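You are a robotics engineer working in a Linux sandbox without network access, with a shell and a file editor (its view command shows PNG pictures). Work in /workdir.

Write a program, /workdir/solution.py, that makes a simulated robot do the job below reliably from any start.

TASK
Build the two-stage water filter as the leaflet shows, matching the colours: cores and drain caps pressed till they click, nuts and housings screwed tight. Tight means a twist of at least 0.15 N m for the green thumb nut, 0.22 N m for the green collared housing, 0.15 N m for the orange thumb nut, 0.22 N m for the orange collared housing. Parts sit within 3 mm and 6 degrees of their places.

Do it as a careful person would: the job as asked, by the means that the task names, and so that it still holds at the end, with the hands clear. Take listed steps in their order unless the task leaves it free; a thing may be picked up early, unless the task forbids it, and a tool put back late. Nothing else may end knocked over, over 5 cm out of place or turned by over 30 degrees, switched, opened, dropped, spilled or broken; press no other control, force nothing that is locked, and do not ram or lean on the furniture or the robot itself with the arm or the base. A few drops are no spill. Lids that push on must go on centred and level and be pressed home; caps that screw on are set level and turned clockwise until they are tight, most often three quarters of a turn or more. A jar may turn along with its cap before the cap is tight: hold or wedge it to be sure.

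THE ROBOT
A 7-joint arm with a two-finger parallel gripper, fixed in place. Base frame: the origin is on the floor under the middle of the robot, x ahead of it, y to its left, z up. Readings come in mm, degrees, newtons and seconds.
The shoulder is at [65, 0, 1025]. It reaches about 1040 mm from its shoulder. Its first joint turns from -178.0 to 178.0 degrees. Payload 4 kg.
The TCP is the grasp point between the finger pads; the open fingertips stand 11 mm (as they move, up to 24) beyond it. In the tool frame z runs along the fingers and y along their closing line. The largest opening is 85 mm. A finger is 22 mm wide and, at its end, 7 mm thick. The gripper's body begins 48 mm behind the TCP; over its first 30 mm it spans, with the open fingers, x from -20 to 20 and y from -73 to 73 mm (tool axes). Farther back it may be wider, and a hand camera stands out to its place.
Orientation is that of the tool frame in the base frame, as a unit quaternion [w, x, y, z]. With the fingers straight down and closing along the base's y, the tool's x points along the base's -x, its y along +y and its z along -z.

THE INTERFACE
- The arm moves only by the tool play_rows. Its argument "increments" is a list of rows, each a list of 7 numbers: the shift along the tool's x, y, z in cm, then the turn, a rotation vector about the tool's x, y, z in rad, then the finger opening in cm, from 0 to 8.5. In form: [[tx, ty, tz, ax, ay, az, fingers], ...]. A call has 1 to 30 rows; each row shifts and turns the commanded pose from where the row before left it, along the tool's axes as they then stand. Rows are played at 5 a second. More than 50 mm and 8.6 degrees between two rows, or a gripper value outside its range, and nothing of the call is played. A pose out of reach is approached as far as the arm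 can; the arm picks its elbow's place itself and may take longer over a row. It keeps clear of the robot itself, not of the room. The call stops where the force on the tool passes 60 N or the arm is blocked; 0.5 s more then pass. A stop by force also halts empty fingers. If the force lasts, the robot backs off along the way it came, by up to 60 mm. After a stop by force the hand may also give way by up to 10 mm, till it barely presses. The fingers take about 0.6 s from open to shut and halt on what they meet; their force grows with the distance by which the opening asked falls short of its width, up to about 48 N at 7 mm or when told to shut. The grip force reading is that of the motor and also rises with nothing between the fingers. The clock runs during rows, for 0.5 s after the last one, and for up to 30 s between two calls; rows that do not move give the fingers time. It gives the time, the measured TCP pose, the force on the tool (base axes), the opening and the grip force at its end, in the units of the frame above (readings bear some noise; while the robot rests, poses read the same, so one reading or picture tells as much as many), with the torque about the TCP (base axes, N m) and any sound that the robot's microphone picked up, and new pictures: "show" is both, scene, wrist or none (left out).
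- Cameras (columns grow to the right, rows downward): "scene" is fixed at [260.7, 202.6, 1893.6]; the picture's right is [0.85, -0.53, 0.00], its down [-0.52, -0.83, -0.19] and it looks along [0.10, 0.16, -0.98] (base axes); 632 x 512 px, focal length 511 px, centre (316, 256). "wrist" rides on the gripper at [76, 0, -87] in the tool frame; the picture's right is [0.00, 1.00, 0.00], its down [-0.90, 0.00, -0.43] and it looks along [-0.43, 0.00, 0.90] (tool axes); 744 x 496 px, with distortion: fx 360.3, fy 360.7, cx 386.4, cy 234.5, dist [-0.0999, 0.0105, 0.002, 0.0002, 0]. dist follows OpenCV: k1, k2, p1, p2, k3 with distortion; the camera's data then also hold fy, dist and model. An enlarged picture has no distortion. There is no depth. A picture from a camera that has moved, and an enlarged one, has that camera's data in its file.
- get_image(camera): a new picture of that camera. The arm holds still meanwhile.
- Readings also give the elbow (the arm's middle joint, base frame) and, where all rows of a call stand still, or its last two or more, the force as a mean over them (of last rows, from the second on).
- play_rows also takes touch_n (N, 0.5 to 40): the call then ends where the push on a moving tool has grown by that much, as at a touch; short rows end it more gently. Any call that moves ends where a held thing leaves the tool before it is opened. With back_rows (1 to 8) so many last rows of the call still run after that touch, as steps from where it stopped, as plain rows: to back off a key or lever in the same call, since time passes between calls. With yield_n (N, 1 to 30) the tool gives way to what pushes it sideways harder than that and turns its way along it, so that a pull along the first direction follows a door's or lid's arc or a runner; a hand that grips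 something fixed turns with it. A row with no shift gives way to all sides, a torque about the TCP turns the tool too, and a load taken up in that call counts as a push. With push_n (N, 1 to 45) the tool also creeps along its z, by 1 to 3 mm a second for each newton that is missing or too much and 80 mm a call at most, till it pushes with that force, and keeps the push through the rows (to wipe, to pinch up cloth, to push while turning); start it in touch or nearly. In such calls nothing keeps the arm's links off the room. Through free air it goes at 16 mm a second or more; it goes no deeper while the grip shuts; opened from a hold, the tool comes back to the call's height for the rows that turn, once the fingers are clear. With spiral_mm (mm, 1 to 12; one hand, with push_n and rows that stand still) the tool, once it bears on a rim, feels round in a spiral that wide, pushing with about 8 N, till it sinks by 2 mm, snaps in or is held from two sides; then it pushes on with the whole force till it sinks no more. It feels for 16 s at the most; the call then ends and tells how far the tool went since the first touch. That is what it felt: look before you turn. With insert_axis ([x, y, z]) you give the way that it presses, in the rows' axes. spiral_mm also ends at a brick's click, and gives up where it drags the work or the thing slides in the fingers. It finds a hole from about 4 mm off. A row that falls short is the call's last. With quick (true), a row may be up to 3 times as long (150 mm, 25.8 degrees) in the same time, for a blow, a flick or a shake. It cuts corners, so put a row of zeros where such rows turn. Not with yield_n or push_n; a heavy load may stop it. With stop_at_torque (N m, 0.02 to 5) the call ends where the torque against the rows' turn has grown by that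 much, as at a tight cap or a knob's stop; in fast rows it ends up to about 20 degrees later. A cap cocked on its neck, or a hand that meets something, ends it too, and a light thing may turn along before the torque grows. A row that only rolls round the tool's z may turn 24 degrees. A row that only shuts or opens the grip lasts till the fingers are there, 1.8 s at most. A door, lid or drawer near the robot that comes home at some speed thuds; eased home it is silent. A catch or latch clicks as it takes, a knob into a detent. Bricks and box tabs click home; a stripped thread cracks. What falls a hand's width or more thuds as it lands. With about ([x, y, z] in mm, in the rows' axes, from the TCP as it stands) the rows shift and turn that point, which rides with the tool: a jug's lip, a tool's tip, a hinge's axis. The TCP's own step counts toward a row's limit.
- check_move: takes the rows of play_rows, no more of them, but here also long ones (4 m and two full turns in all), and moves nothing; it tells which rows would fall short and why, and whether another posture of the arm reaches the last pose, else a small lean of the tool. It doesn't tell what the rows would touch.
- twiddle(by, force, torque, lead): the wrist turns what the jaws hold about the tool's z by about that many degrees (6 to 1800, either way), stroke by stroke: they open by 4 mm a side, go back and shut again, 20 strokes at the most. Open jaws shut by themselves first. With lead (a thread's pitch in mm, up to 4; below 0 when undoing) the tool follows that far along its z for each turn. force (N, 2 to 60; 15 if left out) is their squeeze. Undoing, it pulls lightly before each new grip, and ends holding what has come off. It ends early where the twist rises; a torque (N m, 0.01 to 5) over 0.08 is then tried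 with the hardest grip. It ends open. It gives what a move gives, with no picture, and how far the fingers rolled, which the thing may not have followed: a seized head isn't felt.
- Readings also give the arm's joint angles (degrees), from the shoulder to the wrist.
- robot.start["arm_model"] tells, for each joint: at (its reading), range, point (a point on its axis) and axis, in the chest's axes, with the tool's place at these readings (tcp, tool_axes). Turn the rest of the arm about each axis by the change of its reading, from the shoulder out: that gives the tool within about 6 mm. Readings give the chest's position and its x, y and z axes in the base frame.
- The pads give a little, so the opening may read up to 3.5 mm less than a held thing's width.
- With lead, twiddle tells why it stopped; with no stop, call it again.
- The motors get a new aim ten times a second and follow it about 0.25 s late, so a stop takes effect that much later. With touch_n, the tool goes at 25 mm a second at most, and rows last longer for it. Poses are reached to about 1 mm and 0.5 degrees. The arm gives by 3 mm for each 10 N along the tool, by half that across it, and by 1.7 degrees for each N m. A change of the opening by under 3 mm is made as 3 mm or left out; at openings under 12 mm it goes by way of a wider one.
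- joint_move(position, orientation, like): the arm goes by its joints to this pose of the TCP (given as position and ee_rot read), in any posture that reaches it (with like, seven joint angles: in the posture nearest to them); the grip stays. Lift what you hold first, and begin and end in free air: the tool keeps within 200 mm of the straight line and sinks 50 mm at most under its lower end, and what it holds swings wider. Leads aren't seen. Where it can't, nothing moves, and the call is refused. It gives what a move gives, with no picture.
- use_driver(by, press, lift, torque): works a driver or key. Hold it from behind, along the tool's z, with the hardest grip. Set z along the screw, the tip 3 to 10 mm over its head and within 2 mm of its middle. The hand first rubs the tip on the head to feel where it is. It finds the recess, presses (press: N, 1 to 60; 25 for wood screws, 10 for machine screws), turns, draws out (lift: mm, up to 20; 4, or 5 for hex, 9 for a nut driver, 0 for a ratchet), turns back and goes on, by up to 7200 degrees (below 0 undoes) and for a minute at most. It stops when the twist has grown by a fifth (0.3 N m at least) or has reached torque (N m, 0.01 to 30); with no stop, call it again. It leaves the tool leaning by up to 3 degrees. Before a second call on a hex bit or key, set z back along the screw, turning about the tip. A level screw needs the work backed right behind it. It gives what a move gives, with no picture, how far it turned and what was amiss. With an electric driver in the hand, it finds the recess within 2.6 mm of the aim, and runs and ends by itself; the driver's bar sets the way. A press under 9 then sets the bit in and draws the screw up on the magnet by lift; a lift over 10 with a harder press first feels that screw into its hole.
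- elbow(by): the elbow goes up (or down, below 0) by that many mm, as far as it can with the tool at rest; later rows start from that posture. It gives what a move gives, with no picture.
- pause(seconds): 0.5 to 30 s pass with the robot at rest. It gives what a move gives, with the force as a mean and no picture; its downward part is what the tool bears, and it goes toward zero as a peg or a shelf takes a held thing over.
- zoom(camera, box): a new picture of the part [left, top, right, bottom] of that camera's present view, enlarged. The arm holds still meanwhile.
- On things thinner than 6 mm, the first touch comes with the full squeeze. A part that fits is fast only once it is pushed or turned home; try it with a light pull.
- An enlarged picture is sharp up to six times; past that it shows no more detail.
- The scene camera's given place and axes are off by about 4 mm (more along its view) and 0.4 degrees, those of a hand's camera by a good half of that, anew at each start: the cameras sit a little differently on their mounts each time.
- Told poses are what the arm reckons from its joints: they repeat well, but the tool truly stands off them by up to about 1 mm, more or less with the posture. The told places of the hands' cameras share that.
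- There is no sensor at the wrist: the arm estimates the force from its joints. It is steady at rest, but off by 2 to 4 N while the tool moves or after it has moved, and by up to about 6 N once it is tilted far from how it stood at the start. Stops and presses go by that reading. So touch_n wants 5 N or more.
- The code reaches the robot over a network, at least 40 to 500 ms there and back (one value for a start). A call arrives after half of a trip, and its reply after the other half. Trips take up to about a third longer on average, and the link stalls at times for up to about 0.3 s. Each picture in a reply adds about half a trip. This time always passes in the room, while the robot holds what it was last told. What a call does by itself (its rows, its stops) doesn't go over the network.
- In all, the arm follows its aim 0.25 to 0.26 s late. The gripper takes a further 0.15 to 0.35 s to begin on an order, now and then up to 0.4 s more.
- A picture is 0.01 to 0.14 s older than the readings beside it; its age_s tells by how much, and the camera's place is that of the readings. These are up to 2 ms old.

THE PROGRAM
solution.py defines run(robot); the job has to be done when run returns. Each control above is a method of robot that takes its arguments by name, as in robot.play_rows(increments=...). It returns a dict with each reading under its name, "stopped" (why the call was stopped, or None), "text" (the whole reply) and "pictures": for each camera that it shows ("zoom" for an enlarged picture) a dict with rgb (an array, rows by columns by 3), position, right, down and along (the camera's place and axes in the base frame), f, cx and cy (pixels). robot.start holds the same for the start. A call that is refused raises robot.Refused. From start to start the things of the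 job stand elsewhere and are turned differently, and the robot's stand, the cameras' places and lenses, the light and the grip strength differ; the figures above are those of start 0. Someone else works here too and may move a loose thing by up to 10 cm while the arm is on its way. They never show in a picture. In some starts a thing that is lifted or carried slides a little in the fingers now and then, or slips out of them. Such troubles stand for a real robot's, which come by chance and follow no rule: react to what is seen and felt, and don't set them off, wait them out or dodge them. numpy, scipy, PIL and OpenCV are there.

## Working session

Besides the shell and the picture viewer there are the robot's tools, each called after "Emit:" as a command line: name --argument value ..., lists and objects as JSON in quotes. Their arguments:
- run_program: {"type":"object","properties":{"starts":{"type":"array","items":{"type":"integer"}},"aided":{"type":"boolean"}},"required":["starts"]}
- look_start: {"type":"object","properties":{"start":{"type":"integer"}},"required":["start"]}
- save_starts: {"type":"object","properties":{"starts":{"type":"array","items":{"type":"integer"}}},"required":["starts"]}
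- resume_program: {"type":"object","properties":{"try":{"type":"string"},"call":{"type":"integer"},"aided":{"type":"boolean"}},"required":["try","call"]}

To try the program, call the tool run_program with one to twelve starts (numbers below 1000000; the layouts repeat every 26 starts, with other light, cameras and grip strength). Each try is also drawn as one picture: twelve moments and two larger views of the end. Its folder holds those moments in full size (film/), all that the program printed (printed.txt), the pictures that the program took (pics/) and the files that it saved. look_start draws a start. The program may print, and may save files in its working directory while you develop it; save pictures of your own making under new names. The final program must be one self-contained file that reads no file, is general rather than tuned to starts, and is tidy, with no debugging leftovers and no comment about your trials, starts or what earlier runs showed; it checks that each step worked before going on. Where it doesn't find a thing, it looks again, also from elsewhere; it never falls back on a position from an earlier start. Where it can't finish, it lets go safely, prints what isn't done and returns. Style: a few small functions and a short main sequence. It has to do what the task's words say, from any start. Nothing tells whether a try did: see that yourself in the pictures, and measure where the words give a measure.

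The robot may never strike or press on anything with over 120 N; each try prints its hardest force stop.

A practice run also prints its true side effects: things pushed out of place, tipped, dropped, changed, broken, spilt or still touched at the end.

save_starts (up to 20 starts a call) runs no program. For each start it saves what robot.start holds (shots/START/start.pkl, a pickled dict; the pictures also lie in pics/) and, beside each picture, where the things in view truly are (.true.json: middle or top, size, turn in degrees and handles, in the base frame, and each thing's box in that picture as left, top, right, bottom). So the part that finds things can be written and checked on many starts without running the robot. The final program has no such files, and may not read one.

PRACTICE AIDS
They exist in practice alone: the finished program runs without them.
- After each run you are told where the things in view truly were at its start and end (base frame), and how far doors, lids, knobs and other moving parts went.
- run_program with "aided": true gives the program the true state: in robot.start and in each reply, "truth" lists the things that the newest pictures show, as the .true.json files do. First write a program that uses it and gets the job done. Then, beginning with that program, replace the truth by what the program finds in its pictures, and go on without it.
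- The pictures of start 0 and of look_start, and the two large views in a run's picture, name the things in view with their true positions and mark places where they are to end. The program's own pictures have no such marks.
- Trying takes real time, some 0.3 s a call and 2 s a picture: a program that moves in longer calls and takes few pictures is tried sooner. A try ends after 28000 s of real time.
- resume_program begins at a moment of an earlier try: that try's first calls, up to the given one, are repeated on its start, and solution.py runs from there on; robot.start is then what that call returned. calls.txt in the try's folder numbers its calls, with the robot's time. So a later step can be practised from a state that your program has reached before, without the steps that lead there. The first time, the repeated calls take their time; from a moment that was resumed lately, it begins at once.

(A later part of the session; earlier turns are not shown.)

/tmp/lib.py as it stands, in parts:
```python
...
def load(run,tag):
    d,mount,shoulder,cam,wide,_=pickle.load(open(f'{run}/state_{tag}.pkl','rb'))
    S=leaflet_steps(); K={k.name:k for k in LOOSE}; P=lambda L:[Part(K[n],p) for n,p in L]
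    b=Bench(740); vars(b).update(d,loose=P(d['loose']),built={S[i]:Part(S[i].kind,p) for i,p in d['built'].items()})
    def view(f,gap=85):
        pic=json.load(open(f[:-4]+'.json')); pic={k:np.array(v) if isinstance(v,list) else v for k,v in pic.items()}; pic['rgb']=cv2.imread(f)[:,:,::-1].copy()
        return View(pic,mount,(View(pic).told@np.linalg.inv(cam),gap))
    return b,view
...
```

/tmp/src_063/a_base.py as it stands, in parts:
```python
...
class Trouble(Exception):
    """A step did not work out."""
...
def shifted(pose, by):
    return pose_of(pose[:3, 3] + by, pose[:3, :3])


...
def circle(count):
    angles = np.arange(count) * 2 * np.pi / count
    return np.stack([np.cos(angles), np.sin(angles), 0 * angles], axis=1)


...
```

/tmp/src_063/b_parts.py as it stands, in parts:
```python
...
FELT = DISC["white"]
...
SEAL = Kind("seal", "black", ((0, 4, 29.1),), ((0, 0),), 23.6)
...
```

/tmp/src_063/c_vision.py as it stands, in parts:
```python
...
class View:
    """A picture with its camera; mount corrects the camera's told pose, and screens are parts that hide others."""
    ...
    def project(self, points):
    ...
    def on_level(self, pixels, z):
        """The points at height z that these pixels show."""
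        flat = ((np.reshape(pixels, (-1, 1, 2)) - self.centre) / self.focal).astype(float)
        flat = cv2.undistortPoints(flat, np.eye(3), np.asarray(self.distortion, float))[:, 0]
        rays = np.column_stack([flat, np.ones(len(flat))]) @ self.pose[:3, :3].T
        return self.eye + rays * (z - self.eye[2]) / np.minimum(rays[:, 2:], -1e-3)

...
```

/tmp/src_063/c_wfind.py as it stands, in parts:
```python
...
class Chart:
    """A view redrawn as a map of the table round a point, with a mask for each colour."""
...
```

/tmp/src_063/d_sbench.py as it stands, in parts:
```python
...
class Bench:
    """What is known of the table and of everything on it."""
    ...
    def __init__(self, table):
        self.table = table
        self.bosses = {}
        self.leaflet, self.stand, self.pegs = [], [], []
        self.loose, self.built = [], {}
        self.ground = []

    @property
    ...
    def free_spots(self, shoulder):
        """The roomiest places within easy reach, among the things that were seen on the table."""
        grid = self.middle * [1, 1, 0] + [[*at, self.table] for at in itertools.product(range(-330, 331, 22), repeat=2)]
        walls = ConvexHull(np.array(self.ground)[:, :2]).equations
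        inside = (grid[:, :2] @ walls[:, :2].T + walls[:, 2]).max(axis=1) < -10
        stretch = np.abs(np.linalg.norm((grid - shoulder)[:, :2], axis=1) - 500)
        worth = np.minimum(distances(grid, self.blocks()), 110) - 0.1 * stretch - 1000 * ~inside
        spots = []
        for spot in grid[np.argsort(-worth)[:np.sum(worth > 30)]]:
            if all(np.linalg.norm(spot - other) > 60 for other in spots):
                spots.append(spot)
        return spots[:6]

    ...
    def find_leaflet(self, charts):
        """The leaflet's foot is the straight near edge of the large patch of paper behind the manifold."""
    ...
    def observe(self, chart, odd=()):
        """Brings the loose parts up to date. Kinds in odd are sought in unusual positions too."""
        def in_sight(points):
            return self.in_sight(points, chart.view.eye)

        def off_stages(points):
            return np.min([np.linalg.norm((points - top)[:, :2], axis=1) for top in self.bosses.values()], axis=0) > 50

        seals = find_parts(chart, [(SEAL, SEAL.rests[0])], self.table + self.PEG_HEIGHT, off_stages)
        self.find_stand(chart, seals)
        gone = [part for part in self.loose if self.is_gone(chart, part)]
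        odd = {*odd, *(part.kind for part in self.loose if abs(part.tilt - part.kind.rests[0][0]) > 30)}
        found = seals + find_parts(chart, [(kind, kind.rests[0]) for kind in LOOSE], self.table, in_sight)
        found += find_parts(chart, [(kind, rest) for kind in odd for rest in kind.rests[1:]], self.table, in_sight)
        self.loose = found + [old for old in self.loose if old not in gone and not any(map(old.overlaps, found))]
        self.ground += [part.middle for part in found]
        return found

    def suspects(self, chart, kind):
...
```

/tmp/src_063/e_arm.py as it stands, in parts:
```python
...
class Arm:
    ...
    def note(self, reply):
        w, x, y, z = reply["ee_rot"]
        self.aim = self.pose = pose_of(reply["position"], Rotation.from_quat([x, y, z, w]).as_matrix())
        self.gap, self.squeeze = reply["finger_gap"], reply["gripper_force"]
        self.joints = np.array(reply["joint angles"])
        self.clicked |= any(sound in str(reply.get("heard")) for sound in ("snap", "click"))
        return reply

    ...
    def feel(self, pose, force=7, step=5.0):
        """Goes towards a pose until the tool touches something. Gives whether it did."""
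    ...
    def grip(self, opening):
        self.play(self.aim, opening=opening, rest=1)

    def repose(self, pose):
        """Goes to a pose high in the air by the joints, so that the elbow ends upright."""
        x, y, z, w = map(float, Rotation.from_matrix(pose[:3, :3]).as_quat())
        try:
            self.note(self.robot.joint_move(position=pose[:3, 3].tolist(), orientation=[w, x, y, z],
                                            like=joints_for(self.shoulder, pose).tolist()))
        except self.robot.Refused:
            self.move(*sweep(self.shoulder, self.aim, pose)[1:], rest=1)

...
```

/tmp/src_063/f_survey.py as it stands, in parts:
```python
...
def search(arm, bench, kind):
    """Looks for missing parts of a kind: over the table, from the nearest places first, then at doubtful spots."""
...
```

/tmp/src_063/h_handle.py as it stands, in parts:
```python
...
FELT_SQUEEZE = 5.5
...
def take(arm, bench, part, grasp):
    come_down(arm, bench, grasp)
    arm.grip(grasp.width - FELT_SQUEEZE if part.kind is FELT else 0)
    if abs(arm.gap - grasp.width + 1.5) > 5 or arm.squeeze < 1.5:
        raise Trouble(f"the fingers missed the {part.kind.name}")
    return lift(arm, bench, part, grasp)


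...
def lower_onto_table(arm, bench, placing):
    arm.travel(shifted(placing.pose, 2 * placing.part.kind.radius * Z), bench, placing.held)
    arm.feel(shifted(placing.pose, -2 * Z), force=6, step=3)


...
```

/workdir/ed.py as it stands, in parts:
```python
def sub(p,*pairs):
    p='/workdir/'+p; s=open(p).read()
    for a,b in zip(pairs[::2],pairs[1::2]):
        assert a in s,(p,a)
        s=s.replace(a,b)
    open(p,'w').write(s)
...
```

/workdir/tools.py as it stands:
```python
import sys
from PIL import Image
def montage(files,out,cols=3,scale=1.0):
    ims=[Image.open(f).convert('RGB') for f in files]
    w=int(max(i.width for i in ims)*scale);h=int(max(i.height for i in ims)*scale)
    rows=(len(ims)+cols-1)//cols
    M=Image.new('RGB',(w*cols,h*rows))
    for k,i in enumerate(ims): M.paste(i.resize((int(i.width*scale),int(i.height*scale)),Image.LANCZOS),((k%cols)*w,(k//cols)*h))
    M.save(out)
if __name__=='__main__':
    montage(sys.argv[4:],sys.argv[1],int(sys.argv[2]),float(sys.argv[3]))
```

View /tmp/m.png

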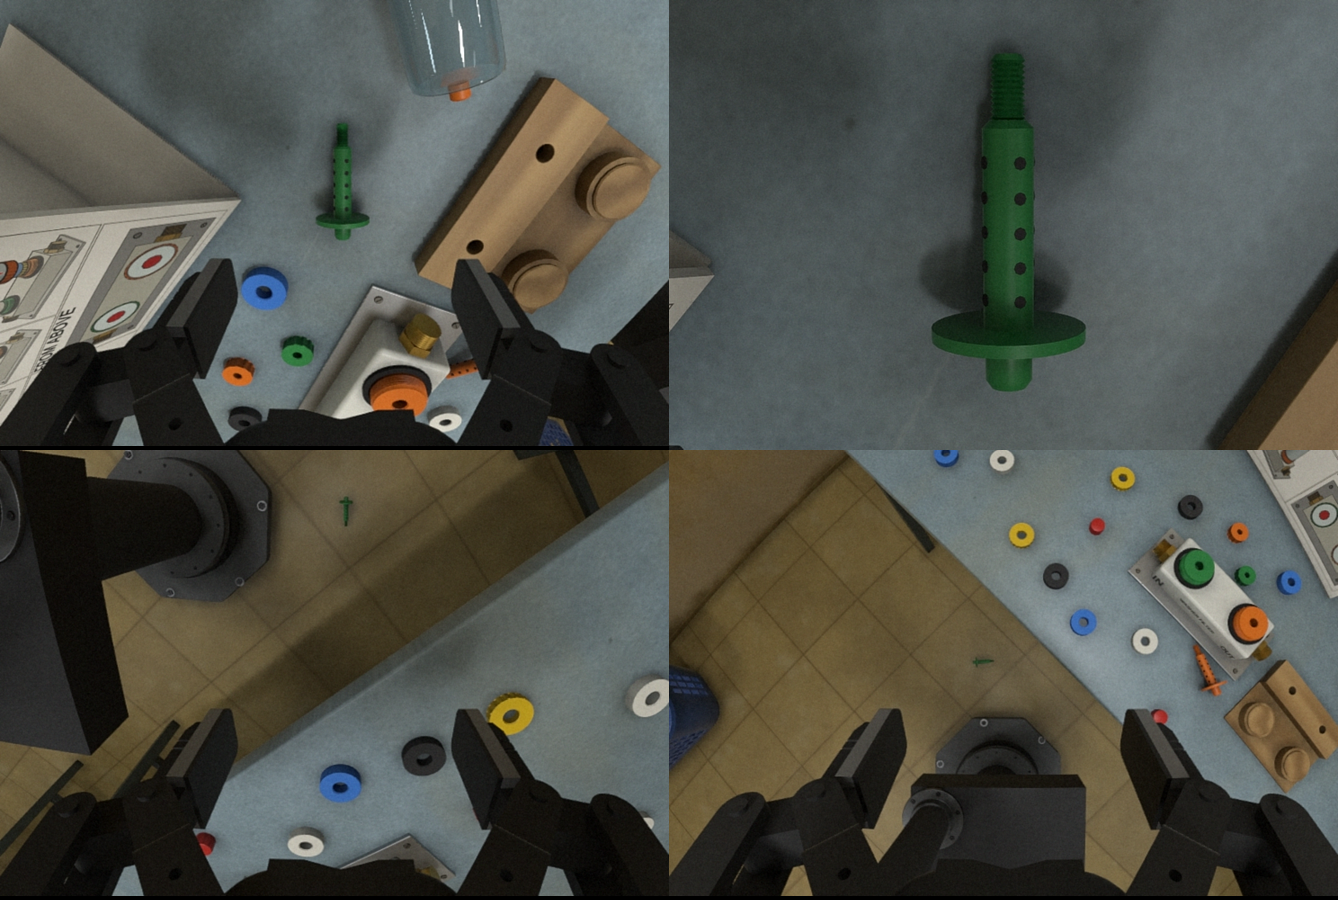

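```bash
cd /workdir && cat /tmp/lib.py; echo ------; cat dev.py; echo ------; cat build.py; ls /tmp/*.py | head -50 | tr '\n' ' '
```

```text
import glob,pickle,time,sys
for f in sorted(glob.glob('/workdir/src/*.py')): exec(open(f).read())
np.set_printoptions(suppress=True,linewidth=220,precision=1)
import json
def load(run,tag):
    d,mount,shoulder,cam,wide,_=pickle.load(open(f'{run}/state_{tag}.pkl','rb'))
    S=leaflet_steps(); K={k.name:k for k in LOOSE}; P=lambda L:[Part(K[n],p) for n,p in L]
    b=Bench(740); vars(b).update(d,loose=P(d['loose']),built={S[i]:Part(S[i].kind,p) for i,p in d['built'].items()})
    def view(f,gap=85):
        pic=json.load(open(f[:-4]+'.json')); pic={k:np.array(v) if isinstance(v,list) else v for k,v in pic.items()}; pic['rgb']=cv2.imread(f)[:,:,::-1].copy()
        return View(pic,mount,(View(pic).told@np.linalg.inv(cam),gap))
    return b,view
import re
def fits(run):
    """(number, kind, position, context, gap, file) for the fits after the survey"""
    L=open(run+'/log.txt').read().split('\n'); out=[]; ctx=''; gap=85; K={k.name:k for k in LOOSE}
    for l in L:
        m=re.search(r' gap ([\d.]+)',l)
        if m: gap=float(m[1])
        if l.startswith(' > '): ctx=l.split()[1]
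        if l.startswith(' < deliver') or l.startswith(' < in_hand'): ctx='after'
        m=re.match(r'\s+fit (\d+) (\w+ \w+) \[([^\]]*)\].*share ([\d.]+)',l)
        if m and m[2] in K: out.append([int(m[1]),K[m[2]],np.array(m[3].split(),float),ctx,gap,float(m[4])])
    Fs=sorted(glob.glob(run+'/pics/*zoom.png'),key=lambda f:int(f.split('/')[-1].split('_')[0]))
    return [o+[f] for o,f in zip(out[::-1],Fs[::-1])][::-1]
def checks(run):
    """the zoom pictures of sits calls: (fit number, step index, ctx, gap, result, file)"""
    L=open(run+'/log.txt').read().split('\n'); out=[]; ctx=''; gap=85; k=-1; rep=0; step=-1
    Fs=sorted(glob.glob(run+'/pics/*zoom.png'),key=lambda f:int(f.split('/')[-1].split('_')[0]))
    for i,l in enumerate(L):
        m=re.search(r' gap ([\d.]+)',l)
        if m: gap=float(m[1])
        if l.startswith('## step'): step=int(l.split()[2])
        if l.startswith(' > '): ctx=l.split()[1]; rep=0
        m=re.match(r'\s+fit (\d+) (\w+ \w+) ',l)
        if m:
            if m[2]=='orange boss' or (ctx=='in_hand' and rep in(1,2)): pass
            else: k+=1
            rep+=1
            if L[i+1].startswith('   sits'): out.append((int(m[1]),step,ctx,gap,'True' in L[i+1],Fs[k]))
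    assert k==len(Fs)-1,(run,k,len(Fs))
    return out
import os
def zooms(run):
    """log line index -> zoom file, matching each logged fit/loc group to the zoom call just before it"""
    calls=[l.split() for l in open(run+'/calls.txt')]
    zc=[int(c[0]) for c in calls if c[-1]=='zoom']
    Fs=sorted(glob.glob(run+'/pics/*zoom.png'),key=lambda f:int(os.path.basename(f).split('_')[0]))
    assert len(zc)==len(Fs),(run,len(zc),len(Fs))
    return dict(zip(zc,Fs))
------
# ---- development hooks
import time as _time, pickle as _pickle, base64 as _b64, traceback as _tb, zlib as _zlib
np.set_printoptions(suppress=True,linewidth=220,precision=1)
_n=[0]; _calls=[0]; _last={}; _quiet=[0]; _logf=open('log.txt','w')
def log(*a): print(*a,file=_logf,flush=True)
def both(*a): print(*a); log(*a)
class Logged:
    def __init__(s,r): s._r=r; s.start=r.start; s.Refused=r.Refused
    def __getattr__(s,name):
        def call(**k):
            _calls[0]+=1
            r=getattr(s._r,name)(**k)
            _last.update(r)
            if name not in('zoom','get_image'):
                o={a:b for a,b in k.items() if a not in('increments','show','position','orientation','like','insert_axis')}
                st=(r['stopped'] or '').replace('the force on the tool changed by as much as was asked; the commanded pose now lies on the row\x27s line, as far along as the tool got','TOUCH')
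                log('   ',_calls[0],name[:4],len(k.get('increments',[])),o or '','t',r['t'],r['position'],'F',r['wrist_force'],'gap',r['finger_gap'],r['gripper_force'],'q',np.round(r['joint angles']).astype(int),st[:260],r.get('heard',''))
                if name=='twiddle' or 'spiral_mm' in k: log('        ',r['text'].replace('\n',' | ').split('1.0]]')[-1][:300])
            return r
        return call
def draw(view,kind,pose,img=None,col=(255,0,255)):
    img=view.rgb[:,:,::-1].copy() if img is None else img
    P,_=visible_edges(kind,pose,view.eye)
    for u,v in view.project(P[view.shows(P)]): cv2.circle(img,(int(round(u)),int(round(v))),1,col,-1)
    return img
_fit=fit
def fit(view,kind,pose,shifts,turns=()):
    p,s=_fit(view,kind,pose,shifts,turns)
    if not np.any(view.distortion):
        _n[0]+=1
        img=draw(view,kind,p)
        cv2.putText(img,f'{_n[0]} {kind.name} {s:.2f}',(5,22),0,.7,(0,255,255),2)
        cv2.imwrite(f'fit_{_n[0]:03d}.jpg',img)
        log('      fit',_n[0],kind.name,p[:3,3],'tilt %.1f'%angle_between(p[:3,2],Z),'moved',p[:3,3]-pose[:3,3],'%.1fdeg'%angle_between(p[:3,2],pose[:3,2]),'share %.2f'%s)
    return p,s
def trace(*names):
    for name in names:
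        def wrapped(*a,_f=globals()[name],_name=name,**k):
            log(' >',_name,*[getattr(x,'name',x) for x in a if isinstance(x,(Kind,str))]); t=_time.process_time()
            try: r=_f(*a,**k)
            except Trouble as e: log(' !',_name,e); raise
            g=r[1] if isinstance(r,tuple) and len(r)==2 else r
            if isinstance(g,Grasp) and g.part is not None: log(' <',_name,'merit %.1f'%g.merit,'ylr',np.array(yaw_lean_roll(g.pose)),'held',g.held.pose[:3,3],'cpu %.1f'%(_time.process_time()-t))
            elif isinstance(r,float): log(' <',_name,'%.1f'%r)
            return r
        globals()[name]=wrapped
def truth(arm,name,camera='wrist'):
    for t in arm.robot.get_image(camera=camera).get('truth',[]):
        if name in t['name']: both('   TRUE',t['name'],t['centre'],t['tilt'],t['foot_top_z'])
def save(arm,bench,tag):
    P=lambda L:[(p.kind.name,p.pose) for p in L]; S=leaflet_steps()
    d=dict(vars(bench),loose=P(bench.loose),built={S.index(s):p.pose for s,p in bench.built.items()})
    _pickle.dump((d,arm.mount,arm.shoulder,arm.camera_in_tool,{k:v for k,v in arm.wide.items() if k!='rgb'},_calls[0]),open(f'state_{tag}.pkl','wb'))
    log('== saved',tag,'call',_calls[0],'t',_last.get('t'))
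def restore(robot,blob):
    d,mount,shoulder,cam,wide,_calls[0]=_pickle.loads(_zlib.decompress(_b64.b64decode(blob)))
    K={k.name:k for k in LOOSE}; P=lambda L:[Part(K[n],p) for n,p in L]; S=leaflet_steps()
    bench=Bench(740); bench.pegs=[np.array([*b[:2],758.]) for b in d['stand'][2:]]; vars(bench).update(d,loose=P(d['loose']),built={S[i]:Part(S[i].kind,p) for i,p in d['built'].items()})
    arm=Arm.__new__(Arm); arm.robot,arm.mount,arm.shoulder,arm.camera_in_tool=robot,mount,shoulder,cam
    arm.wide=dict(wide,rgb=np.zeros((496,744,3),np.uint8)); arm.clicked=False; arm.load=None; arm.sides=itertools.cycle((0,45,-45)); arm.note(robot.start); arm.opening=arm.gap
    return arm,bench
_locate=locate
def locate(view,kind,guesses,*a):
    global fit
    keep,fit=fit,_fit
    try: p=_locate(view,kind,guesses,*a)
    finally: fit=keep
    _n[0]+=1; img=draw(view,kind,p.pose); cv2.putText(img,f'{_n[0]} {kind.name} {p.score:.2f}',(5,22),0,.7,(0,255,255),2); cv2.imwrite(f'fit_{_n[0]:03d}.jpg',img)
    log('      loc',_n[0],kind.name,p.pose[:3,3],'tilt %.1f'%p.tilt,'of',len(guesses),'share %.2f'%p.score)
    return p
_fos=find_on_stage
def find_on_stage(arm,bench,step,*a):
    p=_fos(arm,bench,step,*a); log('   stage',*([p.pose[:3,3]-bench.goal(step)[:3,3],'tilt %.1f'%p.tilt,'%.2f'%p.score] if p else [None])); return p
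trace(*[n for n in ('find_manifold','calibrate','survey','search','approach','take','set_down','make_room','in_hand','deliver','tip_seal','lay_seal_aside','pinch_seal','drop_seal','push_down','take_stock','locate_stray','press_home','screw_tight','free_hand','turn_over','is_on_stage') if n in globals()])
_do_step=do_step
def do_step(arm,bench,step):
    save(arm,bench,'%02d'%leaflet_steps().index(step)); log('## step',leaflet_steps().index(step),step)
    _do_step(arm,bench,step)
_run=run
def run(robot):
    robot=Logged(robot)
    if not STATE: return _run(robot)
    arm,bench=restore(robot,STATE)
    try:
        for step in leaflet_steps()[len(bench.built):len(bench.built)+globals().get('COUNT',99)]:
            if abs(arm.joints[2])>35: arm.unwind(bench.table)
            do_step(arm,bench,step)
    except Trouble as e: both('Stopped',e)
------
import sys,glob,zlib,base64,pickle
src=''.join(open(f).read().rstrip('\n')+'\n\n\n' for f in sorted(glob.glob('/workdir/src/*.py')))
if len(sys.argv)>1:
    src+=open('/workdir/dev.py').read()
    if len(sys.argv)>2:
        raw=open(sys.argv[2],'rb').read(); print('resume at call',pickle.loads(raw)[-1])
        src+='STATE=%r\n'%base64.b64encode(zlib.compress(raw))
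    else: src+='STATE=None\n'
    src+=open(sys.argv[1]).read()
src=src.rstrip('\n')+'\n'
compile(src,'solution.py','exec'); open('/workdir/solution.py','w').write(src)
/tmp/c.py /tmp/cl.py /tmp/env.py /tmp/ik.py /tmp/lib.py /tmp/o.py /tmp/p.py /tmp/q.py /tmp/rng.py /tmp/solution_063.py /tmp/st.py /tmp/st2.py /tmp/t.py /tmp/t1.py /tmp/t2.py /tmp/t3.py /tmp/t4.py /tmp/t5.py /tmp/t6.py /tmp/t7.py /tmp/t8.py 
```

```bash
cd /workdir && cat > /tmp/r193.py <<'E'
exec(open('/tmp/lib.py').read())
run='runs/065_start193'
def pic(f):
    p=json.load(open(f[:-4]+'.json')); p={k:np.array(v) if isinstance(v,list) else v for k,v in p.items()}; p['rgb']=cv2.imread(f)[:,:,::-1].copy(); return p
st=sorted(glob.glob('runs/057_start*/state_00.pkl'))[0]
cam=pickle.load(open(st,'rb'))[3]
def view(f):
    p=pic(f); return View(p,np.eye(4),(View(p).told@np.linalg.inv(cam),85))
b=Bench(740); b.bosses={'green':np.array([305.5,522.,800]),'orange':np.array([380.5,447.,800])}
F=[f for f in sorted(glob.glob(run+'/pics/*wrist.png')) if 30<int(os.path.basename(f)[:3])<270]
def chart(f):
    v=view(f); return Chart(v,v.on_level(v.centre,745)[0])
b.find_leaflet([chart(f) for f in F[:3]])
seen=[]
for f in F:
    n=int(os.path.basename(f)[:3])
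    for p in b.observe(chart(f),[SEAL] if 70<n<160 else []):
        if not any(np.linalg.norm(p.middle-q)<25 for q in seen):
            seen.append(p.middle); print(n,p.kind.name,p.middle,'%.2f'%p.score)
print(b.free_spots(np.array([65,0,1025.])))
pickle.dump(np.array(b.ground),open('/tmp/ground193.pkl','wb'))
E
python3 /tmp/r193.py
```

```text
32 green core [550.6 428.5 752.3] 1.00
32 green nut [410.5 529.7 745.5] 1.00
32 orange housing [628.7 341.8 767.3] 1.00
32 orange core [335.9 386.5 752.3] 0.99
32 orange nut [403.9 598.1 745.5] 1.00
32 white disc [246.1 427.2 745. ] 1.00
32 white disc [ 39.9 701.6 745. ] 0.93
32 white disc [201.2 786.8 745. ] 0.97
32 black disc [118.6 521.1 745. ] 1.00
32 black disc [328.5 635.9 745. ] 1.00
32 blue disc [487.3 522.7 745.5] 1.00
32 blue disc [-45.6 714.5 745.5] 1.00
32 yellow disc [ 69.6 582.3 744. ] 1.00
32 yellow disc [223.3 677.5 744. ] 1.00
32 red cap [265.8 319.3 747. ] 1.00
32 red cap [180.6 596.7 747. ] 1.00
35 black seal [481.  246.2 760. ] 1.00
35 black seal [419.8 313.2 760. ] 1.00
35 green housing [609.8  80.2 767.3] 0.96
38 blue disc [155.3 453.3 745.5] 1.00
83 blue disc [-414.9  427.4  745.5] 0.94
[array([ 13. , 440.5, 740. ]), array([ 13. , 374.5, 740. ]), array([101. , 330.5, 740. ]), array([321. , 198.5, 740. ]), array([ 13. , 308.5, 740. ]), array([145. , 286.5, 740. ])]
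```

```bash
cd /workdir && cat >> /tmp/r193.py <<'E'
f=run+'/pics/083_wrist.png'; v=view(f); img=v.rgb[:,:,::-1].copy()
u=v.project(np.array([[-414.9,427.4,745.5]]))[0]; cv2.circle(img,(int(u[0]),int(u[1])),30,(255,0,255),2); cv2.imwrite('/tmp/f83.png',img)
E
python3 /tmp/r193.py >/dev/null
```

```text
(no output)
```

View /tmp/f83.png

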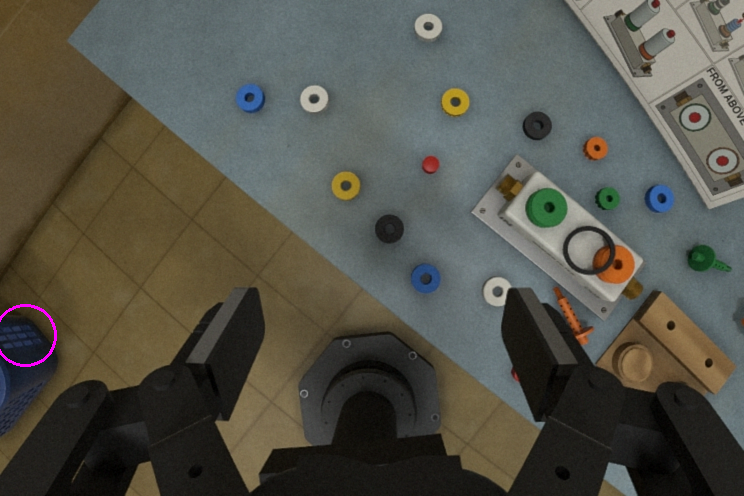

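```bash
cd /workdir && R=runs/065_start192; grep -n "join" $R/calls.txt | awk -F'[: ]' '{printf "%s@%s ",$2,$3}'; echo; python3 - <<'E'
import glob,json,os
R='/workdir/runs/065_start192'
calls=[l.split() for l in open(R+'/calls.txt')]
pc=[(int(c[0]),c[1]) for c in calls if c[-1] in('zoom','get_image')]
F=sorted([f for f in glob.glob(R+'/pics/*.png') if not os.path.basename(f).startswith('000')],key=lambda f:int(os.path.basename(f).split('_')[0]))
print(len(pc),len(F))
out=[]
for (c,t),f in zip(pc,F):
    if 160<c<560:
        p=json.load(open(f[:-4]+'.json'))['position']
        out.append(f"{c}:{os.path.basename(f)[:5]}({p[0]:.0f},{p[1]:.0f},{p[2]:.0f})")
print(' '.join(out))
E
```

```text
2@10.1 216@521.1 230@554.4 243@587.8 261@625.1 276@666.9 289@697.8 379@911.3 491@1167.0 546@1506.4 580@1767.6 614@1949.5 648@2144.4 711@2272.7 
141 141
164:199_z(604,292,1015) 175:212_z(550,330,1001) 177:214_w(689,-46,956) 178:215_z(689,-46,956) 186:224_z(620,50,845) 195:234_z(611,162,1015) 204:244_z(550,224,1002) 206:246_w(484,584,926) 207:247_z(484,584,926) 218:259_z(587,313,999) 220:261_w(520,565,925) 221:262_z(520,565,925) 232:274_z(538,331,998) 234:276_w(472,584,925) 235:277_z(472,584,925) 245:288_z(611,266,999) 247:290_w(468,62,926) 248:291_z(468,62,926) 263:307_z(611,267,998) 265:309_w(518,194,1202) 267:312_w(758,247,925) 268:313_z(758,247,925) 278:323_z(576,321,998) 280:325_w(512,576,925) 281:326_z(512,576,925) 291:337_z(611,268,1000) 293:339_w(468,62,928) 294:340_z(468,62,928) 302:349_z(612,269,998) 311:359_z(611,269,984) 313:361_w(629,389,924) 314:362_z(629,389,924) 320:368_z(608,175,998) 329:378_z(608,174,984) 331:380_w(676,485,933) 332:381_z(676,485,933) 338:387_z(592,288,1006) 346:395_z(592,285,1004) 348:398_w(740,397,992) 349:399_z(740,397,992) 355:405_z(595,197,998) 364:414_z(596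,196,994) 366:416_w(597,555,924) 367:417_z(597,555,924) 381:432_z(595,304,998) 383:434_w(597,554,925) 384:435_z(597,554,924) 391:443_z(593,302,997) 399:451_z(593,302,1006) 401:453_w(503,624,926) 402:454_z(503,624,926) 408:460_z(596,198,996) 415:468_z(592,195,1006) 417:470_w(610,591,936) 418:471_z(610,591,936) 425:478_z(579,290,1011) 433:486_z(577,288,1031) 435:488_z(603,293,1012) 444:498_z(536,330,1020) 446:500_w(715,489,941) 447:501_z(715,489,941) 454:508_z(560,169,1023) 462:516_z(559,168,1041) 464:519_w(757,248,925) 465:520_z(757,248,925) 471:526_z(609,281,997) 477:532_z(608,278,1020) 479:534_w(461,564,923) 480:535_z(461,564,923) 493:549_z(525,223,999) 495:551_w(520,194,1203) 497:553_w(436,599,924) 498:554_z(436,599,924) 505:561_z(586,207,998) 514:571_z(584,204,1023) 516:573_w(721,208,926) 517:574_z(721,208,926) 523:580_z(585,312,998) 531:588_z(585,313,1016) 548:607_z(612,241,1005) 550:609_w(460,248,927) 551:610_z(460,248,927) 558:617_z(611,135,999)
```

```bash
cd /workdir && P=runs/065_start192/pics; python3 tools.py /tmp/m.png 4 0.45 $P/246_wrist.png $P/247_zoom.png $P/261_wrist.png $P/262_zoom.png $P/276_wrist.png $P/277_zoom.png $P/290_wrist.png $P/291_zoom.png $P/312_wrist.png $P/313_zoom.png $P/325_wrist.png $P/326_zoom.png $P/339_wrist.png $P/340_zoom.png $P/349_zoom.png $P/359_zoom.png; sed -n 205,303p runs/065_start192/calls.txt | awk '{printf "%s:%s:%s ", $1,$2,substr($4,1,4)}'; grep -h "white disc" runs/06[345]*/printed.txt runs/060*/printed.txt runs/057*/printed.txt | sort | uniq -c
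```

```text
205:499.3:play 206:499.9:get_ 207:501.9:zoom 208:504.0:play 209:505.4:play 210:508.4:play 211:510.2:play 212:512.2:play 213:514.0:play 214:515.8:play 215:518.6:play 216:521.1:join 217:525.4:play 218:525.9:zoom 219:531.6:play 220:532.1:get_ 221:533.9:zoom 222:536.1:play 223:537.5:play 224:540.5:play 225:543.0:play 226:544.4:play 227:546.2:play 228:548.0:play 229:550.9:play 230:554.4:join 231:558.8:play 232:559.3:zoom 233:565.2:play 234:565.7:get_ 235:567.8:zoom 236:570.0:play 237:573.0:play 238:574.9:play 239:575.8:play 240:577.6:play 241:579.5:play 242:582.3:play 243:587.8:join 244:592.0:play 245:592.5:zoom 246:598.3:play 247:598.9:get_ 248:601.1:zoom 249:603.3:play 250:604.7:play 251:606.1:play 252:609.1:play 253:611.6:play 254:613.2:play 255:614.6:play 256:616.0:play 257:617.4:play 258:619.2:play 259:621.0:play 260:623.6:play 261:625.1:join 262:629.1:play 263:629.6:zoom 264:635.0:play 265:635.5:get_ 266:645.0:play 267:645.4:get_ 268:647.9:zoom 269:650.1:play 270:653.1:play 271:655.5:play 272:657.0:play 273:658.8:play 274:660.6:play 275:663.4:play 276:666.9:join 277:670.3:play 278:670.8:zoom 279:676.8:play 280:677.3:get_ 281:679.1:zoom 282:681.3:play 283:684.3:play 284:686.1:play 285:687.5:play 286:689.3:play 287:691.1:play 288:694.0:play 289:697.8:join 290:701.9:play 291:702.4:zoom 292:708.3:play 293:708.8:get_ 294:711.1:zoom 295:713.3:play 296:716.3:play 297:718.9:play 298:720.2:play 299:721.7:play 300:723.5:play 301:727.6:play 302:728.1:zoom 303:729.9:play      10   the white disc of the green stage
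      1 Stopped: the white disc of the green stage could not be fitted. Not done:
      1 Trouble with the white disc of the green stage: the arm stopped in row 4: the held thing left the tool.
      9 Trouble with the white disc of the green stage: the fingers missed the white disc.
      8 Trouble with the white disc of the green stage: the white disc is out of reach.
      4 Trouble with the white disc of the green stage: the white disc slipped from the fingers.
```

View /tmp/m.png

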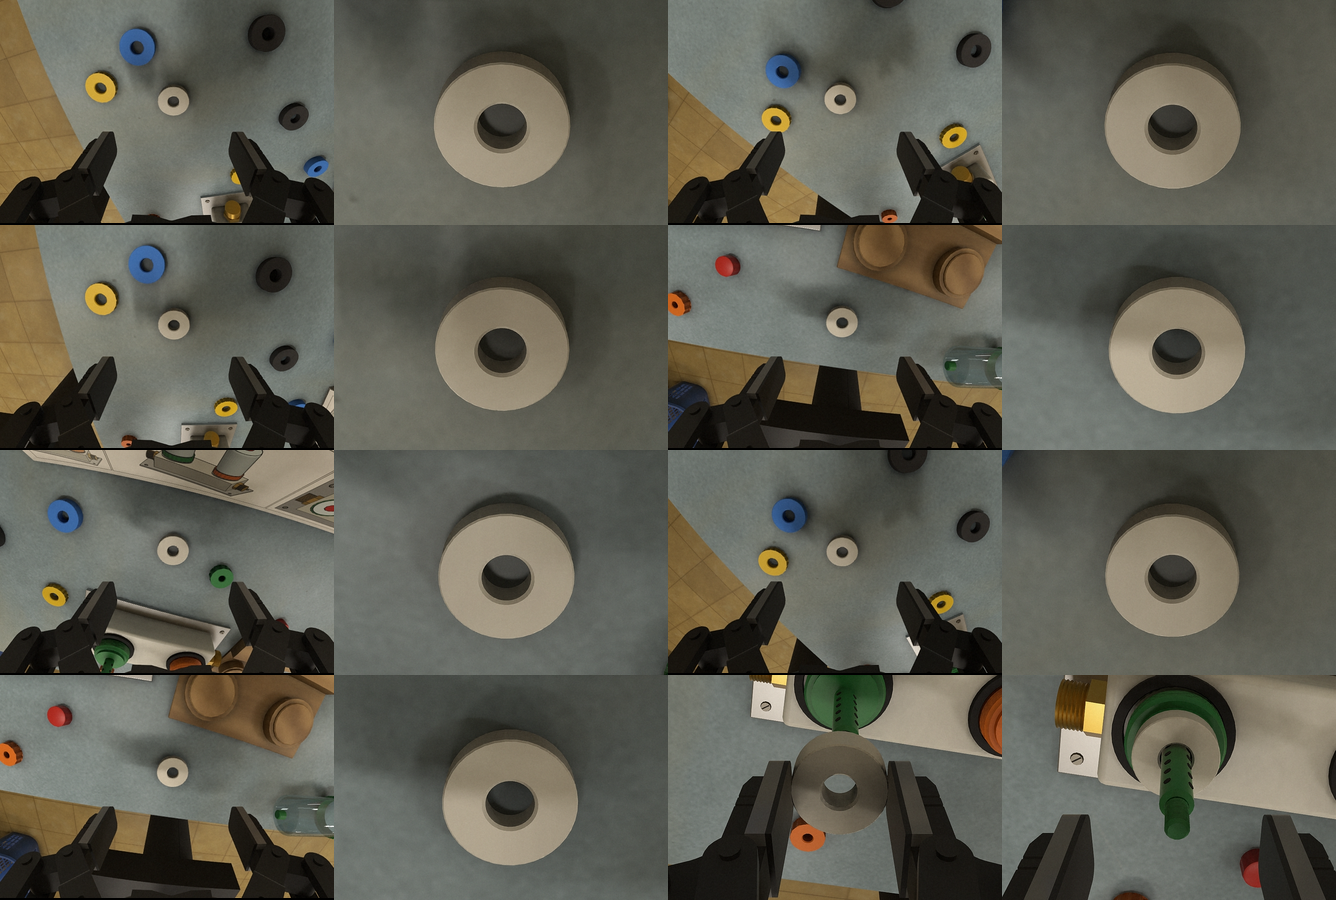

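```bash
cd /workdir && python3 - <<'E'
import glob,re
rows=[]
for f in sorted(glob.glob('runs/0[345]*/log.txt')):
    L=open(f).read().split('\n'); step=''; r=[]
    for i,l in enumerate(L):
        if l.startswith('## step'): step=l
        if l.startswith(' > take') and not l.startswith(' > take_stock') and 'white disc' in step:
            for m in L[i+1:i+12]:
                g=re.search(r'gap ([\d.]+) (-?[\d.]+)',m)
                if g and float(g[1])<38: r.append(f'{g[1]}/{g[2]}'); break
    if r: rows.append(f.split('/')[1][:3]+f.split('/')[1][9:]+' '+' '.join(r))
print('\n'.join(rows[-60:]))
E
cat > solution.py <<'E'
def run(robot):
    r = robot.start
    print('start', r['finger_gap'], r['gripper_force'], r['position'], r['wrist_force'])
    for o in (3.15, 3.15, 4.8, 3.1, 4.8, 3.05, 4.8, 3.0, 4.8, 2.95, 4.8, 2.9, 4.8, 3.15, 2.85):
        r = robot.play_rows(increments=[[0, 0, 0, 0, 0, 0, o]] * 2, show='none')
        print(o, r['finger_gap'], r['gripper_force'], r['stopped'])
E
```

```text
03111 33.5/6.1 33.2/6.9 33.2/6.3
03112 33.1/6.1 32.9/5.7 33.1/6.4
0312 32.8/6.1 33.5/8.1 32.8/6.0
0313 31.2/0.1 33.3/6.5 33.6/7.3 33.6/7.6
0315 32.8/5.5 33.3/7.6 32.8/5.9
0316 34.0/6.8 33.7/8.5 32.7/5.6
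0318 33.1/6.6 32.8/5.2 33.1/6.1
0352 31.2/0.3 33.2/4.9
0362 32.8/6.2 33.5/8.2 31.2/0.2 32.8/4.9
03627 33.7/7.5 33.3/6.2 33.3/6.6
03629 33.1/6.8 33.1/7.3 32.7/6.3
03630 32.4/4.2 32.4/4.4 32.4/6.1
03631 33.4/5.4 32.7/4.8 32.7/4.9
03632 32.9/5.7 33.2/6.2 32.9/4.7
03634 33.2/7.0 33.6/7.7 33.6/8.3
0367 33.6/6.5 33.2/7.2 32.8/5.5
0369 33.2/6.2 33.2/6.7 32.8/5.4
04353 33.2/6.7 32.8/5.3 33.2/5.9
04354 32.4/4.7 32.9/6.9 32.4/4.9
04356 32.6/4.1 33.3/5.7 33.3/6.1
04358 34.0/16.8 33.6/7.2 32.8/5.3
04360 32.8/5.0 33.2/6.7 33.2/6.6
04361 33.1/7.0 33.5/6.9 32.8/4.8
04362 33.1/6.0 31.2/0.1 32.8/5.2 33.1/7.2
04363 33.1/6.8 33.7/6.5 33.1/6.4
04364 33.6/7.3 33.3/5.7 33.9/6.1
04381 32.4/6.1 33.1/5.9 33.1/5.9 33.1/4.8
051104 33.3/7.4 33.6/5.0 33.3/9.0
051105 33.1/7.9 32.9/5.8 32.9/5.9
051106 33.1/4.1 32.9/5.0 33.1/5.5
051107 32.9/5.1 33.1/6.6 33.1/7.1
05153 33.6/6.4 33.2/5.2 33.2/5.8
05156 32.0/5.8 33.3/5.4 33.3/6.1
05159 33.3/7.4 33.3/7.6 33.3/6.2
05178 33.2/6.7 33.2/5.0 33.2/8.0
05188 33.1/4.7 33.1/5.8 33.1/5.8
05189 33.2/6.2 33.6/7.0 33.2/6.3
05190 33.3/6.8 32.7/5.5 32.0/0.1 32.3/13.8 33.3/6.8
052108 34.3/0.4 35.5/2.8 32.9/4.9 32.9/4.8 32.9/4.9
052109 32.8/1.5 33.3/7.2 32.8/4.7
052111 33.6/7.7 33.6/7.6 32.7/5.5
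052112 33.3/6.1 33.7/7.2 33.7/6.3
052113 33.6/7.9 32.8/4.5 33.2/6.9
052114 31.5/10.1 32.8/5.7 31.3/0.1 32.8/5.8
052115 33.2/7.8 33.5/7.6 32.9/5.7
052116 33.5/7.2 33.5/6.5 33.5/9.0
052130 33.2/8.0 31.9/0.0 33.5/8.2 33.2/7.3
052131 33.3/7.7 32.6/6.2 33.3/6.3
05287 33.1/6.5 32.9/6.0 32.4/4.5
057132 32.9/6.1 33.6/6.0 32.9/5.7
057133 32.4/6.0 32.0/5.5 33.1/6.7
057134 32.3/4.3 32.7/4.4 33.1/5.8
057135 33.1/7.1 33.6/6.8 32.9/5.6
057136 33.6/6.8 32.9/4.5 32.9/5.0
057137 33.5/5.5 33.5/5.6 33.2/6.3
057138 32.7/5.8 32.7/5.5 33.1/5.9
057139 33.1/6.8 32.8/4.8 33.1/7.1
057140 33.2/5.8 33.2/5.5 32.8/4.8
057142 33.3/6.2 33.3/6.8 32.8/5.6
057156 33.2/6.5 33.2/6.5 32.9/5.5
```

Emit:
resume_program --try "065_start192" --call 211

```text
start 192: the program ran to its end; ended at 543 s after 15 calls; force stops 0; side effects: filter a felt3 is still touched; picture: runs/066_start192/film.png
truly, at the start (base frame, mm): housing seal middle [481.0, 20.0, 760.0], turned -96.0 degrees; white felt pad middle [684.0, 220.0, 745.0], turned -128.0 degrees; black carbon disc middle [624.0, 456.0, 745.0], turned 108.0 degrees; white felt pad middle [470.0, 506.0, 745.0], turned -144.0 degrees; black carbon disc middle [580.0, 566.0, 745.0], turned 12.0 degrees; white felt pad middle [394.0, 48.0, 745.0], turned 60.0 degrees; housing seal middle [472.0, -72.0, 760.0], turned -96.0 degrees; yellow strainer disc middle [388.0, 537.0, 744.0], turned 174.0 degrees; blue softener ring middle [444.0, 573.0, 746.0], turned -3.0 degrees; blue softener ring middle [716.0, 489.0, 746.0], turned 4.0 degrees; blue softener ring middle [683.0, 350.0, 746.0], turned 133.0 degrees; yellow strainer disc middle [556.0, 360.0, 744.0], turned -158.0 degrees; green core tube middle [662.0, 67.0, 752.0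], turned -151.0 degrees; green thumb nut middle [670.0, 148.0, 745.0], turned 17.0 degrees; green collared housing middle [372.0, -140.0, 768.0], turned 96.0 degrees; red drain cap middle [439.0, 181.0, 747.0], turned -74.0 degrees
truly, at the end (base frame, mm): housing seal middle [535.0, 147.0, 786.0], turned -99.0 degrees; white felt pad middle [684.0, 220.0, 745.0], turned -128.0 degrees; black carbon disc middle [624.0, 456.0, 745.0], turned 108.0 degrees; white felt pad middle [470.0, 508.0, 745.0], turned -136.0 degrees; black carbon disc middle [580.0, 566.0, 745.0], turned 12.0 degrees; white felt pad middle [394.0, 48.0, 745.0], turned 60.0 degrees; yellow strainer disc middle [388.0, 537.0, 744.0], turned 174.0 degrees; blue softener ring middle [444.0, 573.0, 746.0], turned -3.0 degrees; blue softener ring middle [716.0, 489.0, 746.0], turned 4.0 degrees; blue softener ring middle [683.0, 350.0, 746.0], turned 133.0 degrees; yellow strainer disc middle [556.0, 360.0, 744.0], turned -158.0 degrees; green thumb nut middle [670.0, 148.0, 745.0], turned 17.0 degrees; green collared housing middle [372.0, -140.0, 768.0], turned 96.0 degrees; orange core tube middle [535.0, 147.0, 827.0], turned -12.0 degrees; orange thumb nut middle [385.0, 258.0, 745.0], turned 125.0 degrees; orange collared housing middle [491.0, -215.0, 768.0], turned 180.0 degrees
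start 29.0 28.7 [470.9, 507.8, 765.9] [2.4, -1.6, 3.2]
3.15 35.3 0.0 None
3.15 33.9 10.2 stopped in row 2: the held thing left the tool; the commanded pose is now the measured one
4.8 48.3 0.0 None
3.1 33.9 11.8 stopped in row 2: the held thing left the tool; the commanded pose is now the measured one
4.8 48.3 0.0 None
3.05 33.6 14.9 stopped in row 2: the held thing left the tool; the commanded pose is now the measured one
4.8 48.3 0.1 None
3.0 38.1 1.3 stopped in row 2: the held thing left the tool; the commanded pose is now the measured one
4.8 48.3 0.0 None
2.95 33.2 4.3 stopped in row 2: the held thing left the tool; the commanded pose is now the measured one
4.8 47.9 0.0 None
2.9 31.1 9.4 None
4.8 48.3 0.0 None
3.15 33.9 0.0 stopped in row 2: the held thing left the tool; the commanded pose is now the measured one
2.85 30.8 10.8 None
```

```bash
cd /workdir && python3 build.py && cmp solution.py /tmp/solution_063.py && echo restored
```

```text
restored
```

```bash
cd /workdir && cat > solution.py <<'E'
def run(robot):
    def go(o, dz=0.0, n=1):
        r = robot.play_rows(increments=[[0, 0, dz, 0, 0, 0, o]] + [[0, 0, 0, 0, 0, 0, o]] * n, show='none')
        return f"{r['finger_gap']}/{r['gripper_force']}" + ('!' if r['stopped'] else '')
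    def watch(k=5):
        return ' '.join(f"{r['finger_gap']}/{r['gripper_force']}" for r in (robot.pause(seconds=0.5) for _ in range(k)))
    print('as is', watch(8))
    for rep in range(2):
        for o in (3.15, 3.05, 2.95, 2.85):
            go(4.8); print(o, go(o), watch())
    go(4.8); print('via 38', go(3.8), go(3.15), watch())
    go(4.8); print('via 35', go(3.5), go(3.15), watch())
    go(4.8); print('via 27', go(2.7), go(3.15), watch())
    for dz in (0.2, 0.2):
        go(4.8); go(4.8, -dz)
        for rep in range(3):
            go(4.8); print('higher', go(3.15), watch())
    go(4.8)
E
```

```text
(no output)
```

Emit:
resume_program --try "065_start192" --call 211

```text
start 192: the program ran to its end; ended at 735 s after 135 calls; force stops 0; side effects: none; picture: runs/067_start192/film.png
truly, at the start (base frame, mm): housing seal middle [481.0, 20.0, 760.0], turned -96.0 degrees; white felt pad middle [684.0, 220.0, 745.0], turned -128.0 degrees; black carbon disc middle [624.0, 456.0, 745.0], turned 108.0 degrees; white felt pad middle [470.0, 506.0, 745.0], turned -144.0 degrees; black carbon disc middle [580.0, 566.0, 745.0], turned 12.0 degrees; white felt pad middle [394.0, 48.0, 745.0], turned 60.0 degrees; housing seal middle [472.0, -72.0, 760.0], turned -96.0 degrees; yellow strainer disc middle [388.0, 537.0, 744.0], turned 174.0 degrees; blue softener ring middle [444.0, 573.0, 746.0], turned -3.0 degrees; blue softener ring middle [716.0, 489.0, 746.0], turned 4.0 degrees; blue softener ring middle [683.0, 350.0, 746.0], turned 133.0 degrees; yellow strainer disc middle [556.0, 360.0, 744.0], turned -158.0 degrees; green core tube middle [662.0, 67.0, 752.0], turned -151.0 degrees; green thumb nut middle [670.0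, 148.0, 745.0], turned 17.0 degrees; green collared housing middle [372.0, -140.0, 768.0], turned 96.0 degrees; red drain cap middle [439.0, 181.0, 747.0], turned -74.0 degrees
truly, at the end (base frame, mm): housing seal middle [535.0, 147.0, 786.0], turned -99.0 degrees; white felt pad middle [684.0, 220.0, 745.0], turned -128.0 degrees; black carbon disc middle [624.0, 456.0, 745.0], turned 108.0 degrees; white felt pad middle [471.0, 514.0, 745.0], turned -136.0 degrees; black carbon disc middle [580.0, 566.0, 745.0], turned 12.0 degrees; white felt pad middle [394.0, 48.0, 745.0], turned 60.0 degrees; yellow strainer disc middle [388.0, 537.0, 744.0], turned 174.0 degrees; blue softener ring middle [444.0, 573.0, 746.0], turned -3.0 degrees; blue softener ring middle [716.0, 489.0, 746.0], turned 4.0 degrees; blue softener ring middle [683.0, 350.0, 746.0], turned 133.0 degrees; yellow strainer disc middle [556.0, 360.0, 744.0], turned -158.0 degrees; green thumb nut middle [670.0, 148.0, 745.0], turned 17.0 degrees; green collared housing middle [372.0, -140.0, 768.0], turned 96.0 degrees; orange core tube middle [535.0, 147.0, 827.0], turned -12.0 degrees; orange thumb nut middle [385.0, 258.0, 745.0], turned 125.0 degrees; orange collared housing middle [491.0, -215.0, 768.0], turned 180.0 degrees
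as is 29.0/28.2 29.0/28.0 29.0/26.6 30.1/33.7 29.0/27.9 32.5/7.2 32.5/6.9 32.5/7.2
3.15 32.9/6.2 32.9/5.9 32.9/5.7 32.9/5.5 32.9/5.9 32.9/5.7
3.05 31.8/5.4! 32.9/16.2 34.3/2.0 28.7/28.3 28.7/28.3 28.3/28.3
2.95 33.2/3.6! 33.2/0.1 31.5/6.7 30.8/10.0 30.8/9.8 30.8/9.9
2.85 30.8/10.7 30.8/10.5 30.8/10.9 30.8/9.9 30.8/10.8 30.8/11.0
3.15 35.3/0.1! 32.9/10.5 31.8/6.3 31.8/6.2 31.8/6.4 31.8/5.5
3.05 34.3/0.0! 33.6/0.1 29.7/35.3 31.8/6.0 31.8/5.8 31.8/5.9
2.95 33.6/10.3! 31.1/8.7 31.1/8.8 31.1/9.0 31.1/8.8 31.1/8.9
2.85 30.4/12.7 30.4/11.7 30.4/12.2 30.4/12.3 30.4/11.6 30.4/12.2
via 38 38.1/0.1 32.5/4.9 32.5/4.6 32.5/4.4 32.5/4.6 32.5/4.5 32.5/4.6
via 35 35.3/0.1 33.2/6.9! 31.8/5.9 31.8/6.2 31.8/5.8 31.8/6.0 31.8/5.9
via 27 29.7/16.9 31.8/6.2 31.8/5.7 31.8/5.4 31.8/6.0 31.8/5.4 31.8/5.5
higher 33.6/6.3! 31.8/6.0 31.8/5.4 31.8/5.7 31.8/5.9 31.8/5.7
higher 33.6/5.3! 31.8/6.2 31.8/5.1 31.8/5.4 31.8/6.0 31.8/6.0
higher 34.6/2.5! 32.5/4.9 32.5/4.4 32.5/4.2 32.5/4.4 32.5/4.6
higher 33.2/5.8! 31.8/5.7 31.8/5.9 31.8/5.9 31.8/6.3 31.8/5.8
higher 31.5/7.3 31.5/7.5 31.5/7.5 31.5/7.5 31.5/7.3 31.5/7.4
higher 32.5/4.3 32.9/4.2 32.9/5.1 32.5/4.2 32.5/4.5 32.5/4.6
```

```bash
cd /workdir && python3 build.py && cmp solution.py /tmp/solution_063.py && echo restored
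```

```text
restored
```

```bash
cd /workdir && python3 - <<'E'
import glob,re,collections
C=collections.Counter()
for f in sorted(glob.glob('runs/0[3-6]*/log.txt')):
    L=open(f).read().split('\n'); step=''
    for i,l in enumerate(L):
        if l.startswith('## step'): step=' '.join(l.split()[4:6])
        if l.startswith(' > set_down') or l.startswith(' > lay_seal_aside'):
            for m in L[i+1:i+6]:
                if 'touch_n' in m:
                    C[step.split()[-1] if step else '', 'TOUCH' in m]+=1; break
print(sorted(C.items()))
E
python3 - <<'E'
import sys; sys.path.insert(0,'/workdir')
from ed import *
sub('/workdir/src/d_sbench.py',
"        self.ground = []\n","        self.sightings, self.ground = [], []\n",
"        walls = ConvexHull(np.array(self.ground)[:, :2]).equations\n",
"        walls = ConvexHull(np.array([*self.ground, *(self.middle + 50 * circle(4))])[:, :2]).equations\n",
"""        self.ground += [part.middle for part in found]
        return found
""",
"""        self.note_ground([part.middle for part in found], chart.view.eye)
        return found

    def note_ground(self, places, eye):
        \"\"\"A place is on the table if a part was seen there from two sides; what lies on the floor seems to shift.\"\"\"
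        elsewhere = [place for place, other in self.sightings if np.linalg.norm(other - eye) > 50]
        self.ground += [place for place in places if any(np.linalg.norm(place - other) < 8 for other in elsewhere)]
        self.sightings += [(place, eye) for place in places]
""")
sub('/workdir/src/e_arm.py',
"""    def repose(self, pose):""",
"""    def grip_softly(self, opening):
        \"\"\"Shuts on a soft thing and waits until the fingers have stopped swinging on it.\"\"\"
        self.grip(opening)
        aim = self.aim
        for _ in range(10):
            gap = self.gap
            self.note(self.robot.pause(seconds=0.5))
            if abs(self.gap - gap) < 0.3 and self.gap > opening - 1 and self.squeeze > 1.5:
                break
        self.aim = aim

    def repose(self, pose):""")
sub('/workdir/src/h_handle.py',
"    arm.grip(grasp.width - FELT_SQUEEZE if part.kind is FELT else 0)\n",
"""    if part.kind is FELT:
        arm.grip_softly(grasp.width - FELT_SQUEEZE)
    else:
        arm.grip(0)
""",
"    arm.feel(shifted(placing.pose, -2 * Z), force=6, step=3)\n",
"""    if not any(arm.feel(shifted(placing.pose, -depth * Z), force=6, step=step) for depth, step in ((2, 3), (12, 1))):
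        raise Trouble(f"no table can be felt under the {placing.part.kind.name}")
""")
E
awk 'length>120' src/*.py; diff -r /tmp/src_063 src; python3 /tmp/r193.py | tail -1
```

```text
[(('', False), 1), (('', True), 6), (('cap', False), 2), (('cap', True), 1), (('core', False), 36), (('core', True), 27), (('disc', False), 2), (('disc', True), 1), (('housing', False), 8), (('housing', True), 11), (('nut', False), 5), (('nut', True), 2), (('seal', False), 1), (('seal', True), 20)]
[array([ 13. , 440.5, 740. ]), array([ 13. , 374.5, 740. ]), array([101. , 330.5, 740. ]), array([321. , 198.5, 740. ]), array([ 13. , 308.5, 740. ]), array([145. , 286.5, 740. ])]Traceback (most recent call last):
  File "<stdin>", line 3, in <module>
  File "/workdir/ed.py", line 2, in sub
    p='/workdir/'+p; s=open(p).read()
                       ~~~~^^^
FileNotFoundError: [Errno 2] No such file or directory: '/workdir//workdir/src/d_sbench.py'
```

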